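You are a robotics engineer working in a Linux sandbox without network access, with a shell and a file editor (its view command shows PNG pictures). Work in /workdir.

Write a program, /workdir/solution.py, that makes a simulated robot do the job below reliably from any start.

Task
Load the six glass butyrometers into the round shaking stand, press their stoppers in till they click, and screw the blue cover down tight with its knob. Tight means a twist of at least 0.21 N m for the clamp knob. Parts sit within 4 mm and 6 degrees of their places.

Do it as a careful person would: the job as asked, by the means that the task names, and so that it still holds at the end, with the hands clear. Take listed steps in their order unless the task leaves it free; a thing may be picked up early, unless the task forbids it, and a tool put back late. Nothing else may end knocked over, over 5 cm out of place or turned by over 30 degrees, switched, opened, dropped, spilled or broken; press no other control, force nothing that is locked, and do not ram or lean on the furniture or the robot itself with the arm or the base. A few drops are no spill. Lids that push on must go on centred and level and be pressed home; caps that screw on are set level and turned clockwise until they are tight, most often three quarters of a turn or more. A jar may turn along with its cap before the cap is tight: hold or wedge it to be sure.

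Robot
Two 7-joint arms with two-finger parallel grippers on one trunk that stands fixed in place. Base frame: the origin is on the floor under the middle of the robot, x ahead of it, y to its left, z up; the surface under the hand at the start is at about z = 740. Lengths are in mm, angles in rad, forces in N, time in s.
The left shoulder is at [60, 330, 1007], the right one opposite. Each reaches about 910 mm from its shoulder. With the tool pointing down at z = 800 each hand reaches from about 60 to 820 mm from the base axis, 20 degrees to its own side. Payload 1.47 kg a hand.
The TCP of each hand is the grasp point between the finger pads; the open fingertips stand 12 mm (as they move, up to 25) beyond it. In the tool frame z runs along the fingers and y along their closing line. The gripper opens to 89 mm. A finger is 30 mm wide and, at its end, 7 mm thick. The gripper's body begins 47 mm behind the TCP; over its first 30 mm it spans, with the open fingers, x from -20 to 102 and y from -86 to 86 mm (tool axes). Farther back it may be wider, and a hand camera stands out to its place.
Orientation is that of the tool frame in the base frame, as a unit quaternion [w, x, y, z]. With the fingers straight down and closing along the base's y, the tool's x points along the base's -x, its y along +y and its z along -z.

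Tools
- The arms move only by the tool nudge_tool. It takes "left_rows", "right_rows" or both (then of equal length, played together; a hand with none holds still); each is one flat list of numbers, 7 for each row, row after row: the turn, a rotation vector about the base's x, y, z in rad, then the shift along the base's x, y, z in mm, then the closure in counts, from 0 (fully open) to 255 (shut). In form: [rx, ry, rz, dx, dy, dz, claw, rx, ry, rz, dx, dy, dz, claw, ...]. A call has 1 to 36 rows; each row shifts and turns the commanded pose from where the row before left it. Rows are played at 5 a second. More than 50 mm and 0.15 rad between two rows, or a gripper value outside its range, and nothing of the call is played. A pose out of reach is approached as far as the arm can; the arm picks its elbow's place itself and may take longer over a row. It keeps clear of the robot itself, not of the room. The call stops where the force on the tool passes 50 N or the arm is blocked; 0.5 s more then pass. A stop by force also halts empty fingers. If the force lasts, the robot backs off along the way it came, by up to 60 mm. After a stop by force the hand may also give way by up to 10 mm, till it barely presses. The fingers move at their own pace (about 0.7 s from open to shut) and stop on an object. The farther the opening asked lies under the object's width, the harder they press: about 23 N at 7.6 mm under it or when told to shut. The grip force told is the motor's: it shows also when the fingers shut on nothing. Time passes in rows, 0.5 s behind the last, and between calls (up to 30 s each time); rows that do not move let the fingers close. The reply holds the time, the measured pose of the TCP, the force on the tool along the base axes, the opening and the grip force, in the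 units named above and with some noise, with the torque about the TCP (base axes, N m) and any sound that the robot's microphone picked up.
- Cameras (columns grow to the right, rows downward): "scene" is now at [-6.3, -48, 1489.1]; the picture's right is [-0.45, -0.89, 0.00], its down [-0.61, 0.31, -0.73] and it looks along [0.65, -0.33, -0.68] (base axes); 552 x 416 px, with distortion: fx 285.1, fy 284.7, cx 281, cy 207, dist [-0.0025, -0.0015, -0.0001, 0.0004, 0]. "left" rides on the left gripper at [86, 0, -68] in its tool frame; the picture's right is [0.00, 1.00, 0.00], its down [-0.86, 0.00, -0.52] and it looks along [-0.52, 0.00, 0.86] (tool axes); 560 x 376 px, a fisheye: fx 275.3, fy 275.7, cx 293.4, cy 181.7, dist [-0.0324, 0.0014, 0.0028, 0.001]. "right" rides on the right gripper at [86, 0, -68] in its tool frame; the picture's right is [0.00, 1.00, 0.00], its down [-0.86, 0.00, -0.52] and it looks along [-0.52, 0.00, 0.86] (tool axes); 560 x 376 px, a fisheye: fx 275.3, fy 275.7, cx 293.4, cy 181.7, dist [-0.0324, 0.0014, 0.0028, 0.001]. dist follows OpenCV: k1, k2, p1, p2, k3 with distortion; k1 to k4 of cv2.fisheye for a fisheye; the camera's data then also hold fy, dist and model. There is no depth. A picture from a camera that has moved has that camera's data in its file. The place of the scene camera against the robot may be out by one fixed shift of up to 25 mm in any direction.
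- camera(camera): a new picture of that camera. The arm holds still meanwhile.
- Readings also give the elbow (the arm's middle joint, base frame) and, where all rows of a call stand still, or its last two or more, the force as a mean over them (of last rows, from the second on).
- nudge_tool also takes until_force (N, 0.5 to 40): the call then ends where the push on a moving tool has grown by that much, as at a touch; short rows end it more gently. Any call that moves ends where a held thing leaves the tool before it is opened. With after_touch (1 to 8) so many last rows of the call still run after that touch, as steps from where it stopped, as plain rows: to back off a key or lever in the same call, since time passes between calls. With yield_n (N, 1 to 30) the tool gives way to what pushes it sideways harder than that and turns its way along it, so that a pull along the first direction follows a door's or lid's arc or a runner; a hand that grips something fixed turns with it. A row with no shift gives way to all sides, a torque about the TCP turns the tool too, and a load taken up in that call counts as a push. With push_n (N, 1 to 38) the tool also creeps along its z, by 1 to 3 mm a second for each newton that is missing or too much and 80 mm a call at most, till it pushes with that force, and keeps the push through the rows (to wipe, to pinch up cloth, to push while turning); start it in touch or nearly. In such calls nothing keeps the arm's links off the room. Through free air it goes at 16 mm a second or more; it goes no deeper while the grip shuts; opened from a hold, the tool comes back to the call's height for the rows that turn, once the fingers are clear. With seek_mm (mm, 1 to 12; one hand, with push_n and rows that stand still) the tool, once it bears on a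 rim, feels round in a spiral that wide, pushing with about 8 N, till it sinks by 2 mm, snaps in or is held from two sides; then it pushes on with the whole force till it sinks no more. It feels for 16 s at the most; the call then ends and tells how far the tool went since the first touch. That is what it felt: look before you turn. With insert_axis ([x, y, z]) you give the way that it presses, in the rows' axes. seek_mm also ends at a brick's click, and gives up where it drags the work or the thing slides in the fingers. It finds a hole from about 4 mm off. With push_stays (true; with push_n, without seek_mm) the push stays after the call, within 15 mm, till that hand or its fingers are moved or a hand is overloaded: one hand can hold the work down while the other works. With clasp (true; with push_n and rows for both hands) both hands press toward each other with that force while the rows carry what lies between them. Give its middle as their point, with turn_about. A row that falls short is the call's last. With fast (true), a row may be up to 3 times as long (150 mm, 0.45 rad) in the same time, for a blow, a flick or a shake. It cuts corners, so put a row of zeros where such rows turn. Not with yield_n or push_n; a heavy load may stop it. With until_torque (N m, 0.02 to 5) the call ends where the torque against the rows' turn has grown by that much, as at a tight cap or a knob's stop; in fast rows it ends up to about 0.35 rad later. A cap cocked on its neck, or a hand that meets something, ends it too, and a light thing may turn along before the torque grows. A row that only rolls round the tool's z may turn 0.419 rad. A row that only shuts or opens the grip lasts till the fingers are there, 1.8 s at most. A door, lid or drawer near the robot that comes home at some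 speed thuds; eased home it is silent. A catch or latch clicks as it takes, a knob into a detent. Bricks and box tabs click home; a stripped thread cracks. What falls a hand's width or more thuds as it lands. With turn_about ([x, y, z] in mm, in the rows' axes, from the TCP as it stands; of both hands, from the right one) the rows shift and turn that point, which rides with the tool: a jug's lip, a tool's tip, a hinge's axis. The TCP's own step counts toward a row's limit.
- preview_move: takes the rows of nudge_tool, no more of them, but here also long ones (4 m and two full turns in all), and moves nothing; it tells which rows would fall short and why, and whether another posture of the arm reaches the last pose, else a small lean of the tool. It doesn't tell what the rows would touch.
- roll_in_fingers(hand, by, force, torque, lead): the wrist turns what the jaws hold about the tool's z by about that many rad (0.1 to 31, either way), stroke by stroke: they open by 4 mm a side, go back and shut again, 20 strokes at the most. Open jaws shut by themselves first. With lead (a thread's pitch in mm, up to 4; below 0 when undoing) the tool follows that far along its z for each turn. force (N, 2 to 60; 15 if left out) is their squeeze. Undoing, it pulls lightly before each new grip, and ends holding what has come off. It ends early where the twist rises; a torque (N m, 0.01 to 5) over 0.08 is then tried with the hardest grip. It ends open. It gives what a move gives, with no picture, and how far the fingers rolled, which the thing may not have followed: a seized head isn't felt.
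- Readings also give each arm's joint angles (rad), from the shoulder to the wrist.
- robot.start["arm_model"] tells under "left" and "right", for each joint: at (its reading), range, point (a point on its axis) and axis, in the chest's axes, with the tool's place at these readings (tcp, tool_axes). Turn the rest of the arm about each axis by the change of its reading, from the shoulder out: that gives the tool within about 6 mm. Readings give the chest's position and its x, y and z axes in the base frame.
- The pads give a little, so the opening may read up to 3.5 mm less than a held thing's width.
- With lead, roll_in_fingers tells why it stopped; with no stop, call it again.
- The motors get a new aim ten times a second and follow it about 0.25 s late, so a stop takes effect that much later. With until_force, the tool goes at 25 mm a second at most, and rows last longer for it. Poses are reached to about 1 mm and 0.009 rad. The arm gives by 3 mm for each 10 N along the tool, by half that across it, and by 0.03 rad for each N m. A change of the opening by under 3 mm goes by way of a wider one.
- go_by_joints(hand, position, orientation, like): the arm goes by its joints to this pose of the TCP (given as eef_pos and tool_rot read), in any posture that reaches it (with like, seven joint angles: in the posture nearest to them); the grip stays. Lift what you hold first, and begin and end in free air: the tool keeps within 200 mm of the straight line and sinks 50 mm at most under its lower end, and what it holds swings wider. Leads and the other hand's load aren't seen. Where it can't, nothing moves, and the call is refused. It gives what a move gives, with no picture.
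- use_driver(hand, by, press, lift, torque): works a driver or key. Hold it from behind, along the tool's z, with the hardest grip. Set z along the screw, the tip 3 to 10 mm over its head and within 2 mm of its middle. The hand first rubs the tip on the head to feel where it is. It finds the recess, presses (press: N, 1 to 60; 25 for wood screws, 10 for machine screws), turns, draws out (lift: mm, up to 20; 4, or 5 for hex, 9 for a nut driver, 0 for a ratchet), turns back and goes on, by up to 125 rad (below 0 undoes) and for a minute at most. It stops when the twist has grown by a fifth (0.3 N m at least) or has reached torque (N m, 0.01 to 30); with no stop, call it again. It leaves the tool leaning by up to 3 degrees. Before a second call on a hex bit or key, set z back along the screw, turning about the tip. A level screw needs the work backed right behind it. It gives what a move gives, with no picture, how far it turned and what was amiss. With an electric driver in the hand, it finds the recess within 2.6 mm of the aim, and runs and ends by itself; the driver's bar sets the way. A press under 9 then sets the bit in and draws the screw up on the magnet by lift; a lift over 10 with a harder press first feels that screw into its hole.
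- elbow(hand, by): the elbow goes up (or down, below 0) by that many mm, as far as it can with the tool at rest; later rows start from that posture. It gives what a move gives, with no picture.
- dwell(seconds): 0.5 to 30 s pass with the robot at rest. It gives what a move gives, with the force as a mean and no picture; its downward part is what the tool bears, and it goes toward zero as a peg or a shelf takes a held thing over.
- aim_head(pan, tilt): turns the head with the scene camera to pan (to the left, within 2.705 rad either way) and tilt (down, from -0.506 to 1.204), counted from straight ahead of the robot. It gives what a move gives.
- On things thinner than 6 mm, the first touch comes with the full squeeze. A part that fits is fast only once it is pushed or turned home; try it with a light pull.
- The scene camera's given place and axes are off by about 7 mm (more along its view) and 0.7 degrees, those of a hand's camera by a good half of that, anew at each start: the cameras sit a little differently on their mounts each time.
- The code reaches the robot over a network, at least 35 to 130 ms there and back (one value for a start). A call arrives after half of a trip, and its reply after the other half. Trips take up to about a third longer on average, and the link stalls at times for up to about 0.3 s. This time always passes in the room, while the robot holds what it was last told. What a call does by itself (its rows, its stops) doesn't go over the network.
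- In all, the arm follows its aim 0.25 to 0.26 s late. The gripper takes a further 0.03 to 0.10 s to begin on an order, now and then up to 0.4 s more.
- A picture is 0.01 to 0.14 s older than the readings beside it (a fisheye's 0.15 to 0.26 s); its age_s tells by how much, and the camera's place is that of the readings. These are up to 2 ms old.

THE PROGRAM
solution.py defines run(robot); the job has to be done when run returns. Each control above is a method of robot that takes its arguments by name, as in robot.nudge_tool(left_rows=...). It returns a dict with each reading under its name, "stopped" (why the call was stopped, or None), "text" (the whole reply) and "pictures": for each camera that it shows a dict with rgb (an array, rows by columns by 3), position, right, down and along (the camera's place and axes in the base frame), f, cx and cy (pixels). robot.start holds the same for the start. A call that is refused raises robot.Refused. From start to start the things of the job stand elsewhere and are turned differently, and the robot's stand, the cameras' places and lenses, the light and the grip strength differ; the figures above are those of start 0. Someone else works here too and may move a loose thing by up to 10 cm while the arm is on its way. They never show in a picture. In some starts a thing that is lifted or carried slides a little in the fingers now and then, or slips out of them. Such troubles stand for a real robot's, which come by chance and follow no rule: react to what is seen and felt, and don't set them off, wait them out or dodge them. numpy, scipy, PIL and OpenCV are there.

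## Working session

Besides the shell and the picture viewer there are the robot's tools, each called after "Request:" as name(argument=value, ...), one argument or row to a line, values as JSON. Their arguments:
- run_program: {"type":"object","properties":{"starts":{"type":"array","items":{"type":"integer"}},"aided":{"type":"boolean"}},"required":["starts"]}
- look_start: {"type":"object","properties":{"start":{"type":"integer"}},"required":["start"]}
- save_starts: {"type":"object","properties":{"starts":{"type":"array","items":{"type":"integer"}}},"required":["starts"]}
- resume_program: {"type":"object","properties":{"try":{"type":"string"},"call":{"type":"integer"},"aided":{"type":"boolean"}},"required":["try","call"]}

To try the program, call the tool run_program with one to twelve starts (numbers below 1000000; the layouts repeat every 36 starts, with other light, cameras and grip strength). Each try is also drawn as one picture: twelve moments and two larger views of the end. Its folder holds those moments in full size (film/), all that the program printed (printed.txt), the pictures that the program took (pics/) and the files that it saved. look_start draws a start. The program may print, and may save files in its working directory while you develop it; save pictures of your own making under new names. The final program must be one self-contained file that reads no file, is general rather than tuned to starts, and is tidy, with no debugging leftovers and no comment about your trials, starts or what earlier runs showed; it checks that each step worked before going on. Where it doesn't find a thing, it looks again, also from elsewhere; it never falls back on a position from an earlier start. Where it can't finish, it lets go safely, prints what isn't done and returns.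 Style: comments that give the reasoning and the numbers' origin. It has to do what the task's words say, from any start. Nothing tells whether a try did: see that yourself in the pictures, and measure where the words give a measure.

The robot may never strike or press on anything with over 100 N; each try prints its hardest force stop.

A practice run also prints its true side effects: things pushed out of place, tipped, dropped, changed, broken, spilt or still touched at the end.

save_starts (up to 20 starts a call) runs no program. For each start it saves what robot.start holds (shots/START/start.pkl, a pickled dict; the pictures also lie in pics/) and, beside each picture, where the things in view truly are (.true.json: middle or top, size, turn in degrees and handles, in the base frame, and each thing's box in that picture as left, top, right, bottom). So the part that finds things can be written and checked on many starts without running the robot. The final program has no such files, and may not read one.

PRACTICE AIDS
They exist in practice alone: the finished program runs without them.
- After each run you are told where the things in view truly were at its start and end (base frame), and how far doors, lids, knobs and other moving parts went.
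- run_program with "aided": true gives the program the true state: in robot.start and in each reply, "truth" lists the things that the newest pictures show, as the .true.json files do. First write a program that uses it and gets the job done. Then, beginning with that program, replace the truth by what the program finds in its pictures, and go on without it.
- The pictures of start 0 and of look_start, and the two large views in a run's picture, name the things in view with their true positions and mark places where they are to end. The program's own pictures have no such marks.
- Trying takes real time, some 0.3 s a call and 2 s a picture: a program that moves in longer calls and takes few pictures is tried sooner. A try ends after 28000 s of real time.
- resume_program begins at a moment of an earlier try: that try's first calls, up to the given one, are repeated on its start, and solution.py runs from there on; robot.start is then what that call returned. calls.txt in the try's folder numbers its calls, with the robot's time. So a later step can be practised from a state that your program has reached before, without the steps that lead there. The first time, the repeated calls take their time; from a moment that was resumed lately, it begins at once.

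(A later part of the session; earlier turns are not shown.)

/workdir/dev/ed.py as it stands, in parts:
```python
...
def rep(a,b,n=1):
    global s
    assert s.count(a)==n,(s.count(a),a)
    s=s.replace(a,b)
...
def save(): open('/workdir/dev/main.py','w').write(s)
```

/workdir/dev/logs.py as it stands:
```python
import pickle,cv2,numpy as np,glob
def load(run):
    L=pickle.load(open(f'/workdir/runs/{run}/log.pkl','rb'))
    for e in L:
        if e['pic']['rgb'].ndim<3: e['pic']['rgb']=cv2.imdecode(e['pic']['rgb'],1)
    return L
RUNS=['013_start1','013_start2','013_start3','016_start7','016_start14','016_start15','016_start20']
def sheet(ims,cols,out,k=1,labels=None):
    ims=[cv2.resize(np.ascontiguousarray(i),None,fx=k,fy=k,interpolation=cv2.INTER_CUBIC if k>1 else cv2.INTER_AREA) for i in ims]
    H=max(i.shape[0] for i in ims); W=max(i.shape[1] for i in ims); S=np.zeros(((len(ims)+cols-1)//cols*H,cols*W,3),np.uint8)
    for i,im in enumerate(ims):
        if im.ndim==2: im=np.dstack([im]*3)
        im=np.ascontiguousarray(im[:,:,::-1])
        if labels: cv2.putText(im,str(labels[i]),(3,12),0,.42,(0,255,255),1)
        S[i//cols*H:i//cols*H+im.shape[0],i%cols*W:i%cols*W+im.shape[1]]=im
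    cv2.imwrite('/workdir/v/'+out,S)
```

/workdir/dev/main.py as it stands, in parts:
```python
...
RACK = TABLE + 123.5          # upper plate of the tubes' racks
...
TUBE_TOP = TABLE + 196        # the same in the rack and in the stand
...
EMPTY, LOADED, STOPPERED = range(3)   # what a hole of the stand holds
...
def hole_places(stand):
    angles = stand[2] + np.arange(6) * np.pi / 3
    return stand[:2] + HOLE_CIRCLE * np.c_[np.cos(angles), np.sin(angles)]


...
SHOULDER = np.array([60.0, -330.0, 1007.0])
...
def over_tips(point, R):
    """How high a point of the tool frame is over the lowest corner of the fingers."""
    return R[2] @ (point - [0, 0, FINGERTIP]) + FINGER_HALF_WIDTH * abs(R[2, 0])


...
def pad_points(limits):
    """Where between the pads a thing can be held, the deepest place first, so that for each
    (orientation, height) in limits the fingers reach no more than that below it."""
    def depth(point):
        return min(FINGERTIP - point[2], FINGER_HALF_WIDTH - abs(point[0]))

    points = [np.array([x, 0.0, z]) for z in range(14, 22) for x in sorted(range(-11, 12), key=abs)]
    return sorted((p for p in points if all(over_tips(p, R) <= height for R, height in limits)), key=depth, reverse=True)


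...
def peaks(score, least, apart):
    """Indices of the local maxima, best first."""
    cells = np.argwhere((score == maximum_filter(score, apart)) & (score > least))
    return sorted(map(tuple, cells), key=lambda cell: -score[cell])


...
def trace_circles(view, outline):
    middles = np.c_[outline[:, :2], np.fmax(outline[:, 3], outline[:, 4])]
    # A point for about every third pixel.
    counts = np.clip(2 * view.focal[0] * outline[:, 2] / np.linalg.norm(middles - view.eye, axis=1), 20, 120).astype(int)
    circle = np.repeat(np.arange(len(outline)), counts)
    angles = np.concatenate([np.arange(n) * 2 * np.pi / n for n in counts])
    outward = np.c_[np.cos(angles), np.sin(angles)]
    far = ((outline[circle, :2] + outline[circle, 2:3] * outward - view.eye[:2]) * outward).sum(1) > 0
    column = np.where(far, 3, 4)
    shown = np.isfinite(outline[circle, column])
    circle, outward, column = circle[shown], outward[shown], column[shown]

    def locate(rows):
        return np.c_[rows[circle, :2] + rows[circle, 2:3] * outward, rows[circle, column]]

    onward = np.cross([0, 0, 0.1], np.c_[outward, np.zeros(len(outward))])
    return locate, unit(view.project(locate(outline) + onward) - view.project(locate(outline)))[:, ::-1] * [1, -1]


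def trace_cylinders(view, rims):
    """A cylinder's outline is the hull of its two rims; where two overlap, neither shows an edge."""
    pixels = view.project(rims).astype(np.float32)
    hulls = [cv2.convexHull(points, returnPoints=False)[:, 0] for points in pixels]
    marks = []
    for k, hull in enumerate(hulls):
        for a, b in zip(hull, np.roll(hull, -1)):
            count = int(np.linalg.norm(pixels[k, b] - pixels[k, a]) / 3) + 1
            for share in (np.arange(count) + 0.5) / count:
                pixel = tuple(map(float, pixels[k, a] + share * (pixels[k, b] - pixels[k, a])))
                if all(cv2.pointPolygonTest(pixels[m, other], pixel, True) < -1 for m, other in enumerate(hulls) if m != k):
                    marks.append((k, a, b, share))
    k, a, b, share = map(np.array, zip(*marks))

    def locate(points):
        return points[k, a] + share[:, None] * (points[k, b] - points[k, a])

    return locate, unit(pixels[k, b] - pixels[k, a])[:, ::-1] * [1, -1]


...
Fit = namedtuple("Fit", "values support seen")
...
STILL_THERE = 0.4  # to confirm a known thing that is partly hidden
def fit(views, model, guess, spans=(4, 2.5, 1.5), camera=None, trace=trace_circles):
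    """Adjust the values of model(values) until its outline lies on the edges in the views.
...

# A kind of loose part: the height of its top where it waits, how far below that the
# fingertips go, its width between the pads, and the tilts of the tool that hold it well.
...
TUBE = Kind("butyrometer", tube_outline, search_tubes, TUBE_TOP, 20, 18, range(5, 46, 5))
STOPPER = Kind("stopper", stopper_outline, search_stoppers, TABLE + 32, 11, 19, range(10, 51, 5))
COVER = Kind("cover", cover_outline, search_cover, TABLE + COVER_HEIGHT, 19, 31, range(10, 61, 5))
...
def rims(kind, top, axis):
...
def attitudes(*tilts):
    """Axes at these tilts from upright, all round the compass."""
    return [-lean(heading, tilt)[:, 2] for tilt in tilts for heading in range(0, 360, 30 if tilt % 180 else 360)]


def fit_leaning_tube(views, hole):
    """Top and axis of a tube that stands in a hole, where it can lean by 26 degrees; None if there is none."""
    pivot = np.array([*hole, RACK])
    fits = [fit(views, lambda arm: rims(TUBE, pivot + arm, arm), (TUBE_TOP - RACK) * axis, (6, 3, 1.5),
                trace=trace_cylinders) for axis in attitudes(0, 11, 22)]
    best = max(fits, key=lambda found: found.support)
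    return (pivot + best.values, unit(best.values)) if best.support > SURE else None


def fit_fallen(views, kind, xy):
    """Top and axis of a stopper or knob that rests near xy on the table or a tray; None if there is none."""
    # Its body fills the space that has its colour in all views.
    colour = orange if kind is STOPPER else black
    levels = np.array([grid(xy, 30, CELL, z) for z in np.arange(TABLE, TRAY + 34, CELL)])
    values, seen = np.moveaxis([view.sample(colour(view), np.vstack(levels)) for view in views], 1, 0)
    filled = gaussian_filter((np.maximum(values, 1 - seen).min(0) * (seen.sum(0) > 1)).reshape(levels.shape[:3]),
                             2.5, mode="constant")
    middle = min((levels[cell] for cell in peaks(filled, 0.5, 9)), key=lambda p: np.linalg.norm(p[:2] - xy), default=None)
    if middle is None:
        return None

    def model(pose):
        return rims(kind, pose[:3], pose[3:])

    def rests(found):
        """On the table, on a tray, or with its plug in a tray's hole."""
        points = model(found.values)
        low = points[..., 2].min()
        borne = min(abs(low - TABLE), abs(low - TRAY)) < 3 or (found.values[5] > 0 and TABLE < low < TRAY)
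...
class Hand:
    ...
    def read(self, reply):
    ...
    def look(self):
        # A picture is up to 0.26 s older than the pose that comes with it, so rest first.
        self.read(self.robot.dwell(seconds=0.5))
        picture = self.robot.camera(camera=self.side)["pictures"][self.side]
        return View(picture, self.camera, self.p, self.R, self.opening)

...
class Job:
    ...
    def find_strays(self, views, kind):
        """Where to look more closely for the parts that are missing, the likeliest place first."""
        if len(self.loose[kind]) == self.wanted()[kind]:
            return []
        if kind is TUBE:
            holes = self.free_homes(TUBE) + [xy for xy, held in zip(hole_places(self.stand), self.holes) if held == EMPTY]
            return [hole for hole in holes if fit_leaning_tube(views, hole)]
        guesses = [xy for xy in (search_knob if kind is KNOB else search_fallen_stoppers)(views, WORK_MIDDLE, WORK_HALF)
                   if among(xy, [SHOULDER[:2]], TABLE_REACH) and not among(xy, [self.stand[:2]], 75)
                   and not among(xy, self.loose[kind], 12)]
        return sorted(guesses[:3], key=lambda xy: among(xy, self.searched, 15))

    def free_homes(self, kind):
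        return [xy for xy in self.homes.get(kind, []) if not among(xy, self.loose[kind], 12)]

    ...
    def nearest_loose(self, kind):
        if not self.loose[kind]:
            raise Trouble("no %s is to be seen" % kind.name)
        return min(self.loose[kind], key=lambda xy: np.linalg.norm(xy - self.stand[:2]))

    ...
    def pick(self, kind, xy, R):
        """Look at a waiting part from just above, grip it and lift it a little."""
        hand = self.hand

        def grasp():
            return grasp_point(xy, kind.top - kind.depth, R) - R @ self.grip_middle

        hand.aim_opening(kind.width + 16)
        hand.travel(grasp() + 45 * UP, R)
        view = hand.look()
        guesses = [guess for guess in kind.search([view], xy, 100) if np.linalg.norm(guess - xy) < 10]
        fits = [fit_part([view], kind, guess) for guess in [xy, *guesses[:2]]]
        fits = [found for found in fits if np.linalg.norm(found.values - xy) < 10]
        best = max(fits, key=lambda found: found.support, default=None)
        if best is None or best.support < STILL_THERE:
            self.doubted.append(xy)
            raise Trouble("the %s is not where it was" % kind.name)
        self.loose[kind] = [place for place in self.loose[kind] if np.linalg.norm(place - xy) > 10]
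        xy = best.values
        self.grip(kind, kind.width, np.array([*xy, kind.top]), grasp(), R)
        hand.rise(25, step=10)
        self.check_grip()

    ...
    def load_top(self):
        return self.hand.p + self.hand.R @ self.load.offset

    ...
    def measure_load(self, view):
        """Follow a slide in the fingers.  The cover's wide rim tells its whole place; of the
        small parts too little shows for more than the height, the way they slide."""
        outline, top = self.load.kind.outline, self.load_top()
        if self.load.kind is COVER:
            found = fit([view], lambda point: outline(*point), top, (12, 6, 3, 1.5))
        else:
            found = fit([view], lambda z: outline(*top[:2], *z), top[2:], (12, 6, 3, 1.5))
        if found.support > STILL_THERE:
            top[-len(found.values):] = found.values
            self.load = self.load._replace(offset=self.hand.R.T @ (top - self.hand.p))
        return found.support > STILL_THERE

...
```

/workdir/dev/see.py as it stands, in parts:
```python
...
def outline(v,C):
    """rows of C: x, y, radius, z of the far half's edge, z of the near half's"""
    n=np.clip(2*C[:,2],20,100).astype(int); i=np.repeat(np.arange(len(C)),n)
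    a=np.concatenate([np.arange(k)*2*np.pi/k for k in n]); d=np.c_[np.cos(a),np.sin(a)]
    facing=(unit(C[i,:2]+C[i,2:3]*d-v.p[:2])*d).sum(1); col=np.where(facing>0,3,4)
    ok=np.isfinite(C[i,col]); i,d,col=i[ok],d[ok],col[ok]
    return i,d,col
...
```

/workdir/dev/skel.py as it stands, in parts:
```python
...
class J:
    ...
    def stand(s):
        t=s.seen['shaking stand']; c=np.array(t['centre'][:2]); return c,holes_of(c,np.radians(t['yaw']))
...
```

```bash
cd /workdir; sed -n 1260,1700p dev/main.py; cat dev/u9.py; cat dev/ed.py
```

```text
    def lower_tube(self, xy):
        """Into a hole, stopping to centre it anew before its wide body and its tip arrive."""
        self.align(xy, TUBE_CARRY)
        if not self.lower(TUBE_TOP + 38, 5, 5):
            self.align(xy, TUBE_TOP + 38)
            if not self.lower(TUBE_TOP + 8, 3, 5):
                self.lower(TUBE_TOP - 6, 1, 4)
        return self.load_top()[2] - TUBE_TOP

    def release(self, clear_by=40):
        self.hand.set_opening(self.load.width + 14)
        self.load = None
        self.hand.rise(clear_by)

    def set_down(self, place, R):
        """Put the load on the table, or in its tray or rack, with its top at place; let go once it bears."""
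        hand, kind = self.hand, self.load.kind
        if kind is TUBE:
            if np.linalg.norm(self.load_top()[:2] - place[:2]) > 8:
                hand.rise(TUBE_CARRY - self.load_top()[2])
                self.carry_tube(place[:2], R)
            if self.lower_tube(place[:2]) > 60:      # not yet deep enough for the hole to hold it
                raise Trouble("the butyrometer doesn't go back into its hole")
        else:
            hand.rise(20)                            # straight off the stud, if it is on it
            self.carry(place, place[2] + 20, R, CRUISE + 20 * (kind is COVER))
            self.align(place, place[2] + 16)
            if not self.lower(place[2] - 10, 1.5, 3):
                raise Trouble("nothing bears the %s where it was to go" % kind.name)
            if kind is STOPPER and self.load_top()[2] > STOPPER.top + 8:    # its plug is beside the hole
                hand.seek(3, 6)
        self.release()

    def free_hand(self):
        """After trouble: put back what the hand holds, and get clear."""
        hand = self.hand
        for _ in range(2):
            try:
                if self.holding():
                    self.set_down(self.load.place, self.load.orientation)
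            except (Trouble, self.robot.Refused) as trouble:
                print("Trouble while putting back:", trouble)
        if self.holding():                    # the last resort: let go on whatever lies below
            hand.sink(self.load_top()[2] - TABLE, 5, 3)
        self.load = None
        hand.aim_opening(hand.opening + 14 if hand.claw == 255 else hand.opening)
        hand.play(hand.rows([0, 0, 0]) * 2 + hand.rows([0, 0, np.clip(CRUISE - hand.p[2], 0, 30)], step=15))

    def withdraw(self):
        """Up and back towards the shoulder, clear of everything."""
        hand = self.hand
        try:
            hand.travel(within_reach([*(0.7 * hand.p + 0.3 * SHOULDER)[:2], CRUISE + 60], hand.R), hand.R)
        except (Trouble, self.robot.Refused) as trouble:
            print("Trouble while withdrawing:", trouble)

    # ------------------------------------------------------------ parts that slipped out

    def right_tube(self):
        """A tube that fell back may have missed its seat, and lean in the upper plate's hole."""
        hand, hole = self.hand, self.strays[TUBE].pop(0)
        found = fit_leaning_tube(self.close_views(hole, TUBE_TOP), hole)
        if found is None:
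            return
        top, axis = found
        if axis[2] > 0.995 and among(hole, self.homes[TUBE], 1):      # within 6 degrees it is in its seat
            self.loose[TUBE].append(hole)
            return
        middle = top - 9 * axis
        options = holds(self.spot(middle[:2], middle[2] - 11, 60), TUBE.width + 16, axis)
        angle = max(options.keys() & {10, 20, 30}, key=lambda a: options[a].ease, default=None)
        if angle is None:
            raise Trouble("the hand has no room at the leaning butyrometer")
        R = options[angle].R
        upright = lean(np.degrees(np.arctan2(R[1, 0], R[0, 0])), angle)
        p = middle - R @ (pad_points([(upright, 11)])[0] + self.grip_middle)
        hand.aim_opening(TUBE.width + 16)
        hand.travel(p + 45 * UP, R)
        self.grip(TUBE, TUBE.width, top, p, R)
        place = np.array([*hole, TUBE_TOP])
        self.load = self.load._replace(place=place, orientation=upright)
        # Drawn out by 60 mm it has only its thin stem in the hole, and can swing upright there.
        hand.move(hand.rows(60 * axis, step=15))
        hand.go(place + 60 * UP - upright @ self.load.offset, upright, step=15)
        self.set_down(place, upright)
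        in_stand = np.flatnonzero(np.linalg.norm(hole_places(self.stand) - hole, axis=1) < 10)
        if len(in_stand):
            self.holes[in_stand[0]] = LOADED
        else:
            self.loose[TUBE].append(hole)

    def stand_up(self, kind):
        """Bring a fallen stopper or knob upright again, looking at it anew after each move."""
        hand, xy, expected = self.hand, self.strays[kind].pop(0), UP
        self.searched.append(xy)
        for _ in range(6):
            views = self.close_views(xy, TRAY + 22)
            found = fit_fallen(views, kind, xy)
            if found is None:
                return
            top, axis = found
            if kind is KNOB:    # its outline is the same both ways; its bore or the last move must tell
                if abs(axis[2]) > 0.7:
                    expected = -UP if knob_is_overturned(views, top[:2]) else UP
                if axis @ expected < 0:
                    top, axis = top - KNOB_HEIGHT * axis, -axis
            if axis[2] > 0.99 and abs(top[2] - kind.top) < 3:
                if not among(top[:2], self.loose[kind], 12):
                    self.loose[kind].append(top[:2])
                return
            width, p, take, put = self.plan_turn(kind, top, axis)
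            hand.aim_opening(width + 12)
            hand.travel(p + 45 * UP, take.R)
            self.grip(kind, width, top, p, take.R)
            # Its top comes to about the usual height if upright, a radius up if lying, or onto the table.
            height = {1: kind.top, 0: TABLE + kind.width / 2, -1: TABLE}[round(put.axis[2])]
            self.set_down(np.array([*put.xy, height]), put.R)
            xy, expected = put.xy - 8 * put.axis[:2], put.axis
        raise Trouble("the %s doesn't stay upright" % kind.name)

    def plan_turn(self, kind, top, axis):
        """The first of up to four moves that stand a part up: width, TCP and the two holds.

        The hand can swing it by a quarter turn at most, and not at every place and
        heading, so it may have to rest on the bare table on its way.
        """
        def goal(xy, attitude, tip):
            options = holds(self.spot(xy, tip, 45), kind.width + 16, attitude)
            return {angle: hold for angle, hold in options.items() if hold.ease > 0.5}

        rests = self.bare_places(top[:2])[:60:6]
        lying, on_end = ([goal(xy, attitude, TABLE + 1.5) for xy in rests for attitude in attitudes(*tilts)]
                         for tilts in ([90], [0, 180]))
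        homes = self.free_homes(kind) if kind is STOPPER else rests
        stages = [[goal(xy, UP, kind.top - kind.depth) for xy in homes]]
        for _ in range(3):
            stages.append([options for options in lying + on_end if easiest_move(options, stages[-1])])
        # It is taken by its body or by a plug that sticks up, with the fingers down to the table
        # or above the trays, and a little over the middle of a cylinder that stands.
        body, plug = CYLINDERS[kind][0], CYLINDERS[kind][-1]
        grips = [(2 * radius, top - (np.mean(depths) - 3 * axis[2]) * axis, axis, floor, stages)
                 for (radius, *depths), floor in ((body, TABLE), (body, TRAY), (plug, TRAY))]
        if axis[2] == 0:    # lying along a tray, it leaves room only at its ends, and must first be fetched away
            grips.append((plug[2], top - plug[2] / 2 * axis, np.cross(UP, axis), TABLE, [lying]))
        for width, middle, between_pads, floor, choices in grips:
            room = min(11, middle[2] - floor - 1.5)
            spot = self.spot(middle[:2], middle[2] - room, 45)
            here = holds(spot, width + 12, between_pads)
            if room < 6:        # too little for a tilted tool, which has only a corner of its pads so low
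                here = {angle: hold for angle, hold in here.items() if hold.tilt < 22 and pad_points([(hold.R, room)])}
            for take, put in filter(None, (easiest_move(here, goals) for goals in choices)):
                # The fingers may bear first when it is put down; it then drops by 6 mm at most.
                for pad in pad_points([(take.R, room), (put.R, 16)]):
                    if hand_gap(middle - take.R @ pad, take.R, width + 12, spot.balls) > 1:
                        return width, middle - take.R @ (pad + self.grip_middle), take, put
        raise Trouble("the hand has no room at the fallen %s" % kind.name)

    # ------------------------------------------------------------ the steps

    def load_tube(self):
        """Nearest tube into the farthest hole, so that neither is in the way of those that follow."""
        hand, tube = self.hand, self.nearest_loose(TUBE)
        places, racks = hole_places(self.stand), np.mean(self.loose[TUBE], 0)
        hole = max((i for i in range(6) if self.holes[i] == EMPTY), key=lambda i: np.linalg.norm(places[i] - racks))
        spots = [self.spot(xy, TUBE_TOP - TUBE.depth, TUBE_CARRY - TUBE_TOP) for xy in (tube, places[hole])]
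        at_rack, at_stand = choose_leans(spots, TUBE.width + 14, TUBE.tilts)
        self.pick(TUBE, tube, at_rack)
        hand.rise(TUBE_CARRY - self.load_top()[2])
        self.check_stand(hand.look())
        self.check_grip()
        self.carry_tube(places[hole], at_stand)
        self.follow_stand(hand.look())
        # It must come to bear at its proper depth, give or take a slide in the fingers.
        if not -4 < self.lower_tube(hole_places(self.stand)[hole]) < 8:
            raise Trouble("the butyrometer doesn't go down into the stand")
        self.holes[hole] = LOADED
        self.release()

    def fit_stopper(self):
        hand, stopper = self.hand, self.nearest_loose(STOPPER)
        places = hole_places(self.stand)
        hole = max((i for i in range(6) if self.holes[i] == LOADED), key=lambda i: np.linalg.norm(places[i] - SHOULDER[:2]))
        spots = [self.spot(stopper, STOPPER.top - STOPPER.depth, 45),
                 self.spot(places[hole], STOPPER_HOME - STOPPER.depth, 75)]
        at_tray, at_stand = choose_leans(spots, STOPPER.width + 14, STOPPER.tilts)
        self.pick(STOPPER, stopper, at_tray)
        self.carry(places[hole], STUD_TOP + STOPPER_LENGTH + 9, at_stand)
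        view = hand.look()
        self.follow_stand(view)
        self.measure_load(view)
        neck = hole_places(self.stand)[hole]
        hand.clicked = False
        for gap in (8, 2.5):      # between its plug and the neck
            self.align(neck, TUBE_TOP + STOPPER_LENGTH + gap)
        self.lower(STOPPER_HOME - 10, 2, 8)       # the click takes less than 8 N
        if not hand.clicked:
            hand.seek(4, 12)
        if not hand.clicked and self.load_top()[2] > STOPPER_HOME + 8:
            raise Trouble("the stopper doesn't find the neck")
        # Once it is in the neck it stays there: pulling at it would lift the tube.
        self.holes[hole] = STOPPERED
        if not hand.clicked:
            self.unclicked.add(hole)
        self.release()

    def press_stopper(self):
        """Press a stopper that hasn't clicked with the tip of the shut fingers."""
        hand, hole = self.hand, min(self.unclicked)
        xy = hole_places(self.stand)[hole]
        R, = choose_leans([self.spot(xy, STOPPER_HOME, 45)], 0, STOPPER.tilts)
        tip = self.grip_middle + [-0.7 * FINGER_HALF_WIDTH, 0, FINGERTIP]     # near their lowest edge
        hand.aim_opening(0)
        hand.travel(np.array([*xy, STOPPER_HOME + 25]) - R @ tip, R)
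        hand.clicked = False
        hand.sink(35, 2, 22)
        hand.rise(35)
        # Without a click even under 22 N, it must have been home already; its height tells.
        if not hand.clicked and self.stopper_heights()[hole] > STOPPER_HOME + 1.5:
            raise Trouble("a stopper doesn't click in")
        self.unclicked.discard(hole)

    def stopper_heights(self):
        """Look at the stand from two sides, update its pose and measure the top of each stopper."""
        self.hand.aim_opening(FULL_OPENING)
        views = [self.hand.look_at(np.array([*self.stand[:2], STOPPER_HOME]), *look)
                 for look in ((20, 45, 220), (-50, 10, 220))]
        found = fit(views, self.stand_model, self.stand)
        if found.support < STILL_THERE:
            raise Trouble("the stand is not where it was")
        self.stand = found.values
        fits = [fit(views, lambda point: stopper_outline(*point), [*xy, STOPPER_HOME], (8, 4, 2, 1.5))
                for xy in hole_places(self.stand)]
        return np.array([f.values[2] if f.support > STILL_THERE else np.inf for f in fits])

    def fit_cover(self):
        """The pockets under the cover must meet the stoppers, so its turn is read from below."""
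        hand = self.hand
        proud = np.flatnonzero(self.stopper_heights() > STOPPER_HOME + 2.5)
        if len(proud):
            self.unclicked.update(proud)
            raise Trouble("not all stoppers are home")
        cover = self.nearest_loose(COVER)
        spots = [self.spot(cover, COVER.top - COVER.depth, 250), self.spot(self.stand[:2], COVER_HOME, 60)]
        R, _ = choose_leans(spots, COVER.width + 14, COVER.tilts)
        self.pick(COVER, cover, R)
        facing = Rotation.from_rotvec([0, 0, -np.arctan2(R[1, 0], R[0, 0])]).as_matrix() @ R     # azimuth 0
        self.carry(SHOW_PLACE, SHOW_PLACE[2], facing, CRUISE + 20)
        view = hand.look()
        self.measure_load(view)
        self.helper.go(HELPER_LOOKS, HELPER_AIM)
        from_below = self.helper.look()
        self.helper.go(HELPER_WAITS, HELPER_AIM)
        pockets = hand.R.T @ self.level(pocket_turn(from_below, self.load_top() - COVER_HEIGHT * UP))
        self.check_stand(view)

        def matched(extra=0.0):
            """The tool's orientation that has a pocket over each stopper, at an azimuth of -45 to 15 degrees."""
            x, y, _ = facing @ pockets
            turn = (self.stand[2] - np.arctan2(y, x) + np.pi / 4) % (np.pi / 3) - np.pi / 4
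            return Rotation.from_rotvec([0, 0, turn + extra]).as_matrix() @ facing

        self.carry(self.stand, STUD_TOP + COVER_HEIGHT + 20, matched())
        if not self.measure_load(hand.look()):
            raise Trouble("the cover can't be made out in the fingers")
        self.thread_on(STUD_TOP + COVER_HEIGHT, COVER_HOME + 8, COVER_HOME - 7)
        # The pockets have 1 mm of play, or about 1 degree; try to either side if it rests on the stoppers.
        for extra in np.radians([1.5, -1.5, 3, -3, 4.5, -4.5, np.nan]):
            self.measure_load(hand.look())
            if self.load_top()[2] < COVER_HOME + 2.5:
                break
            if np.isnan(extra):
                raise Trouble("the cover doesn't settle on the stoppers")
            hand.go(np.array([*self.stand[:2], COVER_HOME + 10]) - matched(extra) @ self.load.offset, matched(extra))
            self.lower(COVER_HOME - 7, 1, 8)
        self.covered = True
        self.release()
        if abs(self.height_of(COVER, COVER_HOME) - COVER_HOME) > 3:
            raise Trouble("the cover doesn't lie as it should")

    @staticmethod
    def level(angle):
        return np.array([np.cos(angle), np.sin(angle), 0])

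    def thread_on(self, meets, enough, aim):
        """Lower the load over the stud, which it meets at one height of its top, until that is under enough."""
        self.align(self.stand, meets + 3)
        for attempt in range(4):
            # 7 N passes the chamfers; the stand isn't fixed, so it takes no more at a time.
            self.lower(aim, 1.5, 7)
            if self.load_top()[2] < enough:
                return
            if self.load_top()[2] > meets - 6 and attempt < 2:
                self.hand.seek(3, 9)
        raise Trouble("the %s doesn't go over the stud" % self.load.kind.name)

    def height_of(self, kind, top):
        """The height of a part's top on the stand's axis, from where the hand is."""
        found = fit([self.hand.look()], lambda point: kind.outline(*point), [*self.stand[:2], top], (10, 5, 2.5, 1.5))
        if found.support < STILL_THERE or np.linalg.norm(found.values[:2] - self.stand[:2]) > 5:
            raise Trouble("the %s is not to be seen on the stand" % kind.name)
        return found.values[2]

    def knob_lean(self):
        """Upright where the hand reaches the stud so; else tilted enough to swing 45 degrees each way round it."""
        x, y = self.stand[:2] - SHOULDER[:2]
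        outward = np.degrees(np.arctan2(y, x))
        for tilt in (0, *range(20, 61, 5)):
            ends = [lean(outward + swing, tilt) for swing in (-45, 45)]
            if min(spare_reach(grasp_point(self.stand, STUD_TOP + 15, R), R) for R in ends) > (15 if tilt else 0):
                return outward, tilt
        raise Trouble("the stand is out of reach")

    def set_knob(self):
        """The knob is taken at the tilt that the turning needs; if that is out of reach, it is fetched nearer first."""
        hand, knob = self.hand, self.nearest_loose(KNOB)
        tip, opening = KNOB.top - KNOB.depth, KNOB.width + 16
        outward, tilt = self.knob_lean()

        def ease_at(xy):
            spot = self.spot(xy, tip, 50)
            return max(ease(spot, opening, lean(azimuth, tilt)) for azimuth in (-60, -20, 20))

        if ease_at(knob) < 0.5:
            place = next((xy for xy in self.bare_places(knob) if ease_at(xy) > 1), None)
            if place is None:
                raise Trouble("there is no free place to change the grip on the knob")
            fetch, put = choose_leans([self.spot(xy, tip, 50) for xy in (knob, place)], opening, KNOB.tilts)
            self.pick(KNOB, knob, fetch)
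            self.set_down(np.array([*place, KNOB.top]), put)
            knob = place
        R, = choose_leans([self.spot(knob, tip, 50)], opening, [tilt])
        self.pick(KNOB, knob, R)
        self.carry(self.stand, STUD_TOP + KNOB_HEIGHT + 8, lean(outward + 45, tilt) if tilt else R, CRUISE - 5)
        view = hand.look()
        self.follow_stand(view)
        self.measure_load(view)
        self.thread_on(STUD_TOP + KNOB_HEIGHT, KNOB_SET + 2.5, KNOB_SET - 6)
        # The first strokes follow at once, in the grip that holds it level.
        self.knob_on, self.load = True, None
        self.screw_down(tilt)

    def tighten_knob(self):
        """Take up the turning again after an interruption."""
        hand, (outward, tilt) = self.hand, self.knob_lean()
        R = lean(outward + 45 * bool(tilt), tilt)
        hand.aim_opening(KNOB.width + 16)
        hand.travel(grasp_point(self.stand, KNOB_SET + 6, R), R, CRUISE - 5)
        top = self.height_of(KNOB, (KNOB_SET + KNOB_HOME) / 2)
        hand.settle(grasp_point(self.stand, top - KNOB.depth, R) - R @ self.grip_middle)
        self.screw_down(tilt)

    def screw_down(self, tilt):
        """Turn clockwise until the twist is reached, and see that the knob is down on the hub by then."""
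        hand = self.hand
        wound = hand.joints[6]
        twisted = self.crank_knob() if tilt else self.roll_knob()
        hand.set_opening(KNOB.width + 16)
        hand.rise(25, step=15)
        if not tilt:
            hand.wind_to(wound)
        if self.height_of(KNOB, KNOB_HOME) > KNOB_HOME + 2.5 or not twisted:
            raise Trouble("the knob is not yet tight")
        self.tight = True

    def roll_knob(self):
        """With the tool on the knob's axis, the wrist turns it.  Returns whether the twist was reached."""
        for _ in range(5):      # six turns take it home, and a call makes two to three
            reply = self.hand.read(self.robot.roll_in_fingers(hand="right", by=25, lead=THREAD_PITCH, torque=TWIST))
            if reply["stopped"]:
                return "torque asked for" in reply["text"]
        return False

    def crank_knob(self):
        """The tilted hand swings round the knob, a quarter turn at a time.  Returns whether the twist was reached."""
        hand = self.hand
        p, R = hand.p, hand.R
        for stroke in range(32):
            hand.set_opening(0)
            axis = [*map(float, self.stand[:2] - hand.p[:2]), 0.0]
            stopped = hand.play(hand.rows(-THREAD_PITCH / 4 * UP, -np.pi / 2 * UP), turn_about=axis, until_torque=TWIST)
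            if stopped:
                return "torque" in stopped
            hand.set_opening(KNOB.width + 12)
            axis = [*map(float, self.stand[:2] - hand.p[:2]), 0.0]
            hand.play(hand.rows([0, 0, 0], Rotation.from_matrix(R @ hand.R.T).as_rotvec()), turn_about=axis)
            hand.settle(p - min(THREAD_PITCH * (stroke + 1) / 4, KNOB_SET - KNOB_HOME) * UP)
        return False


def run(robot):
    Job(robot).run()
from rp import *
import main
from main import *
import re
for run in sorted(glob.glob('/workdir/runs/034_*')+glob.glob('/workdir/runs/024_*')):
    run=run.split('/')[-1]
    try: S=calibrated(run)
    except Exception as e: print(run,'skip',e); continue
    txt=open(f'/workdir/runs/{run}/out.txt').read().split('\n')
    stands=[(int(l[1:].split()[0]),np.array(re.search(r'stand \[(.*?)\]',l)[1].split(),float)) for l in txt if ' stand [' in l and '=' in l]
    o=[]
    for s in S:
        if not s['tag'].endswith('height_of'): continue
        kind=COVER if 'fit_cover' in s['tag'] else KNOB
        top=COVER_HOME if kind is COVER else KNOB_HOME if 'screw' in s['tag'] else (KNOB_SET+KNOB_HOME)/2
        st=[x for i,x in stands if i<=s['i']][-1]; v=mk(s)
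        t=[t for t in s['truth'] if t['name']==('stand cover' if kind is COVER else 'clamp knob')]
        m=lambda p: kind.outline(*p)
        a=fit([v],m,[*st,top],(10,5,2.5,1.5))
        b=max((fit([v],m,[*st,top+d],(5,2.5,1.5)) for d in (-4,0,4,8)),key=lambda f:f.support)
        o.append('%s true %s old %.1f(%.2f) new %.1f(%.2f)'%(kind.name,t and t[0]['foot_top_z'][1],a.values[2],a.support,b.values[2],b.support))
    print(run,' | '.join(o))
s=open('/workdir/dev/main.py').read()
def rep(a,b,n=1):
    global s
    assert s.count(a)==n,(s.count(a),a)
    s=s.replace(a,b)
def between(a,b,new):
    global s
    i=s.index(a); j=s.index(b,i); s=s[:i]+new+s[j:]
def save(): open('/workdir/dev/main.py','w').write(s)
```

```bash
cd /workdir/dev; cp main.py main_v5.py; sed -i 's/for d in (-4,0,4,8))/for d in range(-6,9,2))/; s/(5,2.5,1.5)) for/(3,1.5)) for/' u9.py; tail -5 u9.py; timeout 550 python u9.py
```

```text
        m=lambda p: kind.outline(*p)
        a=fit([v],m,[*st,top],(10,5,2.5,1.5))
        b=max((fit([v],m,[*st,top+d],(3,1.5)) for d in range(-6,9,2)),key=lambda f:f.support)
        o.append('%s true %s old %.1f(%.2f) new %.1f(%.2f)'%(kind.name,t and t[0]['foot_top_z'][1],a.values[2],a.support,b.values[2],b.support))
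    print(run,' | '.join(o))
024_start2 cover true 975.0 old 979.4(0.62) new 975.8(0.95) | knob true 998.0 old 999.3(0.95) new 999.3(0.95)
024_start26 cover true 975.0 old 975.4(0.97) new 975.5(0.97) | knob true 998.0 old 998.7(0.97) new 998.7(0.98)
024_start27 cover true 975.0 old 975.6(1.00) new 975.6(1.00) | knob true 998.0 old 998.8(0.95) new 998.8(0.97)
024_start29 cover true 975.0 old 975.0(0.98) new 975.0(0.98) | knob true 998.0 old 998.4(0.98) new 998.4(1.00)
024_start3 cover true 975.0 old 975.8(0.98) new 975.8(0.98) | knob true 998.0 old 999.5(1.00) new 999.5(1.00)
024_start30 cover true 975.0 old 974.9(0.97) new 974.9(0.98) | knob true 998.0 old 999.4(0.97) new 999.4(0.97)
024_start31 cover true 975.0 old 975.9(0.99) new 975.9(0.99) | knob true 998.0 old 998.7(0.95) new 998.7(0.95)
024_start32 cover true 975.0 old 975.4(0.97) new 975.4(0.97) | knob true 998.0 old 999.0(0.94) new 999.0(0.94)
024_start33 cover true 975.0 old 975.5(0.92) new 975.5(0.90) | knob true 998.0 old 998.8(0.97) new 998.8(0.97)
024_start34 cover true 975.0 old 975.2(1.00) new 975.2(1.00) | knob true 998.0 old 999.3(0.90) new 999.2(0.91)
024_start35 cover true 976.0 old 975.4(0.96) new 975.4(0.96) | knob true 998.0 old 999.1(0.97) new 999.1(0.97)
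024_start4 cover true 975.0 old 975.7(1.00) new 975.6(1.00) | knob true 998.0 old 998.7(0.97) new 998.7(0.97)
034_start36 cover true 975.0 old 975.5(0.95) new 975.5(0.95) | knob true 998.0 old 998.9(0.94) new 998.9(0.94)
034_start37 cover true 975.0 old 975.6(0.99) new 975.6(0.99) | knob true 1004.0 old 1008.7(0.59) new 1004.9(0.80) | knob true 998.0 old 999.0(0.92) new 999.0(0.92)
034_start38 cover true 975.0 old 983.9(0.55) new 975.5(0.98) | knob true 998.0 old 999.5(0.93) new 999.5(0.93)
034_start39 cover true 975.0 old 975.4(1.00) new 975.4(1.00) | knob true 998.0 old 998.7(0.98) new 998.9(1.00)
034_start40 cover true 975.0 old 975.4(0.98) new 975.4(0.98) | knob true 998.0 old 999.1(0.89) new 999.0(0.92)
034_start41 cover true 975.0 old 975.3(1.00) new 975.3(1.00) | knob true 998.0 old 998.2(0.97) new 998.2(0.97)
034_start42 cover true 975.0 old 975.1(0.94) new 975.1(0.94) | knob true 998.0 old 998.5(0.98) new 998.5(0.98)
034_start43 cover true 976.0 old 975.6(1.00) new 975.6(1.00) | knob true 998.0 old 998.4(0.97) new 998.4(0.98)
034_start44 cover true 975.0 old 975.9(0.97) new 975.9(0.98) | knob true 998.0 old 999.4(0.97) new 999.3(0.97)
034_start45 cover true 975.0 old 975.4(0.97) new 975.4(0.97) | knob true 998.0 old 998.5(0.98) new 998.5(0.98)
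034_start50 cover true 976.0 old 975.0(0.97) new 975.0(0.98) | knob true 998.0 old 998.6(0.91) new 998.6(0.94)
034_start58 cover true 975.0 old 975.4(0.98) new 975.4(0.98) | knob true 998.0 old 999.1(0.90) new 999.0(0.93)
```

```bash
cd /workdir/dev; awk 'length>120{print FNR": "length}' main.py; grep -n "key=lambda f" main.py; cat rp.py; cat mk.sh; cat wrap.py
```

```text
283: 121
520: 121
546: 124
656: 122
1093: 122
1442: 124
644:    best = max(fits, key=lambda found: found.support)
673:    best = max(filter(rests, fits), key=lambda found: found.support, default=None)
1024:                fits.append(sorted(single, key=lambda found: found.support)[-2])
1025:        best = max(fits, key=lambda found: found.support, default=None)
1079:            for found in sorted((fit_part(views, kind, xy) for xy in guesses[:count + 14]), key=lambda f: -f.support):
1186:        best = max(fits, key=lambda found: found.support, default=None)
# helpers to read the wrapper's logs
import pickle,cv2,numpy as np,sys,glob
sys.path.insert(0,'/workdir/dev')
from logs import sheet
from scipy.spatial.transform import Rotation
np.set_printoptions(suppress=True,linewidth=220,precision=2)
def rawlog(run):
    L=pickle.load(open(f'/workdir/runs/{run}/log.pkl','rb'))
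    for n,kw,r,tag in L:
        for p in r['pictures'].values(): p['rgb']=cv2.imdecode(p['rgb'],1)
    return L
def shots(run):
    L=rawlog(run); out=[]; last=None
    for i,(n,kw,r,tag) in enumerate(L):
        if n=='camera':
            s=kw['camera']; w,x,y,z=last[s+'_tool_rot']; w2,x2,y2,z2=last['right_tool_rot']
            out.append(dict(i=i,tag=tag,side=s,pic=r['pictures'][s],p=np.array(last[s+'_eef_pos']),R=Rotation.from_quat([x,y,z,w]).as_matrix(),w=last[s+'_grip_width'],truth=r.get('truth'),rp=np.array(last['right_eef_pos']),rR=Rotation.from_quat([x2,y2,z2,w2]).as_matrix()))
        else: last=r
    return out
class Replay:
    class Refused(Exception): pass
    def __init__(s,L): s.L=L; s.i=0; s.start=L[0][2]
    def __getattr__(s,n):
        def call(**kw):
            s.i+=1
            assert s.L[s.i][0]==n,(s.i,n,s.L[s.i][0]); return s.L[s.i][2]
        return call
def calibrated(run):
    import main,re
    t=[l for l in open(f'/workdir/runs/{run}/out.txt') if '= calibrate' in l][-1]
    v=[np.array(x.split(),float) for x in re.findall(r'\[([-\d\. e]+)\]',t)[-3:]]
    cam=main.Camera(); cam.mount=np.r_[v[0],v[1]/1000]; S=shots(run)
    for s in S: s['cam']=cam if s['side']=='right' else main.Camera()
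    cam.cast=main.colour_cast([mk(s) for s in S[:3]]); return S
def mk(s):
    import main
    return main.View(s['pic'],s['cam'],s['p'],s['R'],s['w'])
cat dev/main.py dev/wrap.py $1 > solution.py; python -B -c "import solution"; rm -f out.txt; date


# ======== development wrapper (not part of the program) ========
import pickle as _pk, traceback as _tb, builtins as _bi, time as _time
np.set_printoptions(suppress=True, linewidth=200, precision=1)
_OUT = open('out.txt', 'w'); _LOG = []; _ST = dict(n=0, t=0, truth=None, depth=0, tag='')
def _say(*a):
    _bi.print('[%d %.0f]' % (_ST['n'], _ST['t']), ' ' * _ST['depth'], *a, file=_OUT); _OUT.flush()
def print(*a):
    _say('!!!', *a); _bi.print('[%d]' % _ST['n'], *a)
class _Rec:
    def __init__(s, r): s._r = r; s.start = r.start; s.Refused = r.Refused; _LOG.append(('start', {}, s.pack(r.start), ''))
    def pack(s, r):
        r = dict(r); r['pictures'] = {c: {k: (cv2.imencode('.png', v)[1] if k == 'rgb' else v) for k, v in p.items()} for c, p in (r.get('pictures') or {}).items()}
        return r
    def __getattr__(s, name):
        f = getattr(s._r, name)
        def call(**kw):
            _ST['n'] += 1
            try: r = f(**kw)
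            except s.Refused as e: _say('REFUSED', name, str(e)[:200]); raise
            _ST['t'] = r.get('t', _ST['t']) or _ST['t']
            if name == 'camera': _ST['truth'] = r.get('truth')
            _LOG.append((name, kw, s.pack(r), _ST['tag']))
            txt = r['text']; heard = [l for l in txt.split('\n') if 'heard' in l]
            if r.get('stopped') or heard or name == 'roll_in_fingers' or 'seek_mm' in kw:
                _say('   >', name, {k: v for k, v in kw.items() if 'rows' not in k}, '|', (r.get('stopped') or '').split(';')[0].replace('the force on the tool changed by as much as was asked','touch').replace('stopped in ','').replace(' (right hand)',''), '|', heard, 'F', r.get('right_force'), 'z', r.get('right_eef_pos'), [l[:200] for l in txt.split('\n') if not l.startswith(('t:', 'left_', 'right_', 'chest', 'head', 'stopped', 'heard'))] if name == 'roll_in_fingers' or 'seek_mm' in kw else '')
            r = dict(r); r.pop('truth', None)
            return r
        return call
def _fmt(v):
    if isinstance(v, Kind): return v.name
    if isinstance(v, View): return 'view'
    if isinstance(v, np.ndarray) and v.shape == (3, 3): return 'R(az%.0f,t%.0f)' % (np.degrees(np.arctan2(v[1, 0], v[0, 0])), np.degrees(np.arccos(np.clip(-v[2, 2], -1, 1))))
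    if isinstance(v, Fit): return 'Fit(%s %.2f %d)' % (v.values[:3], v.support, v.seen)
    if isinstance(v, Hold): return 'Hold(%.2f %s ax%s %s)' % (v.ease, np.round(v.xy), np.round(v.axis, 2).tolist(), _fmt(v.R))
    if isinstance(v, tuple) and len(v) <= 4: return '(' + ', '.join(_fmt(x) for x in v) + ')'
    if isinstance(v, (list, tuple)): return '[%d]' % len(v)
    if isinstance(v, dict): return str({_fmt(k): np.round(x).tolist() for k, x in v.items()})
    if isinstance(v, (float, np.floating)): return '%.1f' % v
    return str(v)
_NAME = {'butyrometer': 'butyrometer', 'stopper': 'rubber stopper', 'cover': 'stand cover', 'knob': 'clamp knob'}
def _near(name, p):
    T = [t for t in (_ST['truth'] or []) if t['name'] == name]
    return min(T, key=lambda t: np.linalg.norm(np.array(t['centre'])[:len(p)] - p)) if T else None
def _trace(cls, name):
    f = getattr(cls, name)
    def g(self, *a, **k):
        _say(name, *[_fmt(x) for x in a]); _ST['depth'] += 1; old = _ST['tag']; _ST['tag'] = old + '/' + name
        try: r = f(self, *a, **k)
        finally: _ST['depth'] -= 1; _ST['tag'] = old
        extra = []
        if name in ('pick', 'measure_load', 'lower', 'thread_on', 'align', 'carry', 'carry_tube') and self.load:
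            top = self.load_top(); extra = ['top', top, 'w', self.hand.opening]
            if name == 'measure_load':
                t = _near(_NAME[self.load.kind.name], top)
                if t: extra += ['TRUE', t['centre'], t['foot_top_z'], 'tilt', t['tilt'], 'yaw', t['yaw']]
        if name in ('follow_stand', 'calibrate', 'stopper_heights', 'survey'):
            extra = ['stand', self.stand[:2], '%.1f' % np.degrees(self.stand[2])]; t = _near('shaking stand', self.stand[:2])
            if t: extra += ['TRUE', t['centre'][:2], t['yaw']]
        if name == 'calibrate': extra += [self.hand.camera.mount[:3], 1000 * self.hand.camera.mount[3:], self.grip_middle]
        if r is not None or extra: _say(' =', name, _fmt(r), *extra)
        return r
    setattr(cls, name, g)
for _n in ('survey take_posts find_stand calibrate find_parts follow_stand check_stand pick carry carry_tube measure_load lower lower_tube set_down free_hand withdraw '
           'return_to_post right_tube stand_up plan_turn grip close_views crank_knob roll_knob knob_lean find_strays load_tube fit_stopper press_stopper stopper_heights fit_cover thread_on height_of set_knob tighten_knob screw_down').split():
    if hasattr(Job, _n): _trace(Job, _n)
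_fit = fit
def fit(views, *a, **k):
    r = _fit(views, *a, **k)
    if 'survey' not in _ST['tag']: _say('  fit', _fmt(r))
    return r
_ff, _fl = fit_fallen, fit_leaning_tube
def _quiet(f):
    def g(*a):
        old = _ST['tag']; _ST['tag'] += '/survey'
        try: r = f(*a)
        finally: _ST['tag'] = old
        if r is not None:
            name = 'butyrometer' if f is _fl else _NAME[a[1].name]; t = _near(name, r[0] - 10 * r[1])
            _say('  ', f.__name__, r[0], np.round(r[1], 2).tolist(), 'TRUE', t and (t['centre'], t['foot_top_z'], t['tilt']))
        elif 'survey' not in old: _say('  ', f.__name__, None)
        return r
    return g
fit_fallen, fit_leaning_tube = _quiet(_ff), _quiet(_fl)
_pt = pocket_turn
def pocket_turn(*a):
    r = _pt(*a); _say('  pocket', np.degrees(r).round(2)); return r
_run = run
def run(robot):
    try: _run(_Rec(robot))
    except BaseException: _say(_tb.format_exc()); _bi.print(_tb.format_exc()[-600:])
    finally: _pk.dump(_LOG, open('log.pkl', 'wb'))
```

```bash
cd /workdir/dev; cat > e40.py <<'EOF'
exec(open('ed.py').read())
rep('''# A kind of loose part:''','''def best_of(fits):
    return max(fits, key=lambda found: found.support, default=Fit(None, 0.0, 0))


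# A kind of loose part:''')
rep('''    fits = [fit(views, lambda arm: rims(TUBE, pivot + arm, arm), (TUBE_TOP - RACK) * axis, (6, 3, 1.5),
                trace=trace_cylinders) for axis in attitudes(0, 11, 22)]
    best = max(fits, key=lambda found: found.support)
''','''    best = best_of(fit(views, lambda arm: rims(TUBE, pivot + arm, arm), (TUBE_TOP - RACK) * axis, (6, 3, 1.5),
                       trace=trace_cylinders) for axis in attitudes(0, 11, 22))
''')
rep('''    best = max(filter(rests, fits), key=lambda found: found.support, default=None)
    if best is None or best.support < STILL_THERE:      # the trays may hide much of it''','''    best = best_of(filter(rests, fits))
    if best.support < STILL_THERE:      # the trays may hide much of it''')
rep('''        best = max(fits, key=lambda found: found.support, default=None)
        return best.values if best and best.support > STILL_THERE else None''','''        best = best_of(fits)
        return best.values if best.support > STILL_THERE else None''')
rep('''        fits = [found for found in fits if np.linalg.norm(found.values - xy) < 10]
        best = max(fits, key=lambda found: found.support, default=None)
        if best is None or best.support < STILL_THERE:''','''        best = best_of(found for found in fits if np.linalg.norm(found.values - xy) < 10)
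        if best.support < STILL_THERE:''')
rep('''        outline, top = self.load.kind.outline, self.load_top()
        if self.load.kind is COVER:
            found = fit([view], lambda point: outline(*point), top, (12, 6, 3, 1.5))
        else:
            found = fit([view], lambda z: outline(*top[:2], *z), top[2:], (12, 6, 3, 1.5))
        if found.support > STILL_THERE:
            top[-len(found.values):] = found.values
''','''        outline, top = self.load.kind.outline, self.load_top()
        fixed = 0 if self.load.kind is COVER else 2
        # A wide search finds a long slide, but may be drawn to an edge in the background.
        found = best_of(fit([view], lambda free: outline(*top[:fixed], *free), top[fixed:], spans)
                        for spans in ((12, 6, 3, 1.5), (3, 1.5)))
        if found.support > STILL_THERE:
            top[fixed:] = found.values
''')
rep('''        found = fit([self.hand.look()], lambda point: kind.outline(*point), [*self.stand[:2], top], (10, 5, 2.5, 1.5))
''','''        view = self.hand.look()
        # Narrow searches at several heights, since a wide one may be drawn to an edge on the table.
        found = best_of(fit([view], lambda point: kind.outline(*point), [*self.stand[:2], top + above], (3, 1.5))
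                        for above in range(-6, 9, 2))
''')
rep('''    return sorted((p for p in points if all(over_tips(p, R) <= height for R, height in limits)), key=depth, reverse=True)
''','''    points = [p for p in points if all(over_tips(p, R) <= height for R, height in limits)]
    return sorted(points, key=depth, reverse=True)
''')
rep('''    # A point for about every third pixel.
    counts = np.clip(2 * view.focal[0] * outline[:, 2] / np.linalg.norm(middles - view.eye, axis=1), 20, 120).astype(int)
''','''    radii = view.focal[0] * outline[:, 2] / np.linalg.norm(middles - view.eye, axis=1)
    counts = np.clip(2 * radii, 20, 120).astype(int)      # a point for about every third pixel
''')
rep('''        for a, b in zip(hull, np.roll(hull, -1)):
''','''        others = [pixels[m, other] for m, other in enumerate(hulls) if m != k]
        for a, b in zip(hull, np.roll(hull, -1)):
''')
rep('''                if all(cv2.pointPolygonTest(pixels[m, other], pixel, True) < -1 for m, other in enumerate(hulls) if m != k):''',
'''                if all(cv2.pointPolygonTest(other, pixel, True) < -1 for other in others):''')
rep('''    middle = min((levels[cell] for cell in peaks(filled, 0.5, 9)), key=lambda p: np.linalg.norm(p[:2] - xy), default=None)
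    if middle is None:
        return None
''','''    middles = [levels[cell] for cell in peaks(filled, 0.5, 9)]
    if not middles:
        return None
    middle = min(middles, key=lambda p: np.linalg.norm(p[:2] - xy))
''')
rep('''            holes = self.free_homes(TUBE) + [xy for xy, held in zip(hole_places(self.stand), self.holes) if held == EMPTY]
            return [hole for hole in holes if fit_leaning_tube(views, hole)]''','''            empty = [xy for xy, held in zip(hole_places(self.stand), self.holes) if held == EMPTY]
            return [hole for hole in self.free_homes(TUBE) + empty if fit_leaning_tube(views, hole)]''')
rep('''        hand, stopper = self.hand, self.nearest_loose(STOPPER)
        places = hole_places(self.stand)
        hole = max((i for i in range(6) if self.holes[i] == LOADED), key=lambda i: np.linalg.norm(places[i] - SHOULDER[:2]))
''','''        """The farthest tube first, so that the hand needn't reach over the stoppers that are in."""
        hand, stopper = self.hand, self.nearest_loose(STOPPER)
        places, open_tubes = hole_places(self.stand), [i for i in range(6) if self.holes[i] == LOADED]
        hole = max(open_tubes, key=lambda i: np.linalg.norm(places[i] - SHOULDER[:2]))
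''')
save()
EOF
python e40.py; awk 'length>120{print FNR": "length}' main.py; python -m pyflakes main.py 2>&1 | head; cd ..; cp dev/main.py solution.py; python -B -c "import solution"; grep -n -i "start\b\|trial\|run \|earlier" solution.py
```

```text
python3.13: No module named pyflakes
49:KNOB_SET = TABLE + 266        # knob's top where it rests on the start of the thread
287:def detour(start, end, posts, reachable):
288:    """A way point that takes a hanging tube from start to end, wide of the posts (x, y, radius)."""
295:        length = np.linalg.norm(via - start) + np.linalg.norm(end - via)
296:        return min(gap(start, via), gap(via, end), 28) - 0.02 * length
298:    options = grid((start + end) / 2, 140, 10, 0)[..., :2].reshape(-1, 2)
300:        if reachable(via) and min(gap(start, via), gap(via, end)) > 14:
748:        self.read(robot.start)
834:        model = self.robot.start["arm_model"][self.side]
1231:        start = self.load_top()[:2]
1239:        via = detour(start, xy, posts, lambda place: spare_reach(tcp(place, halfway), halfway) > 8)
```

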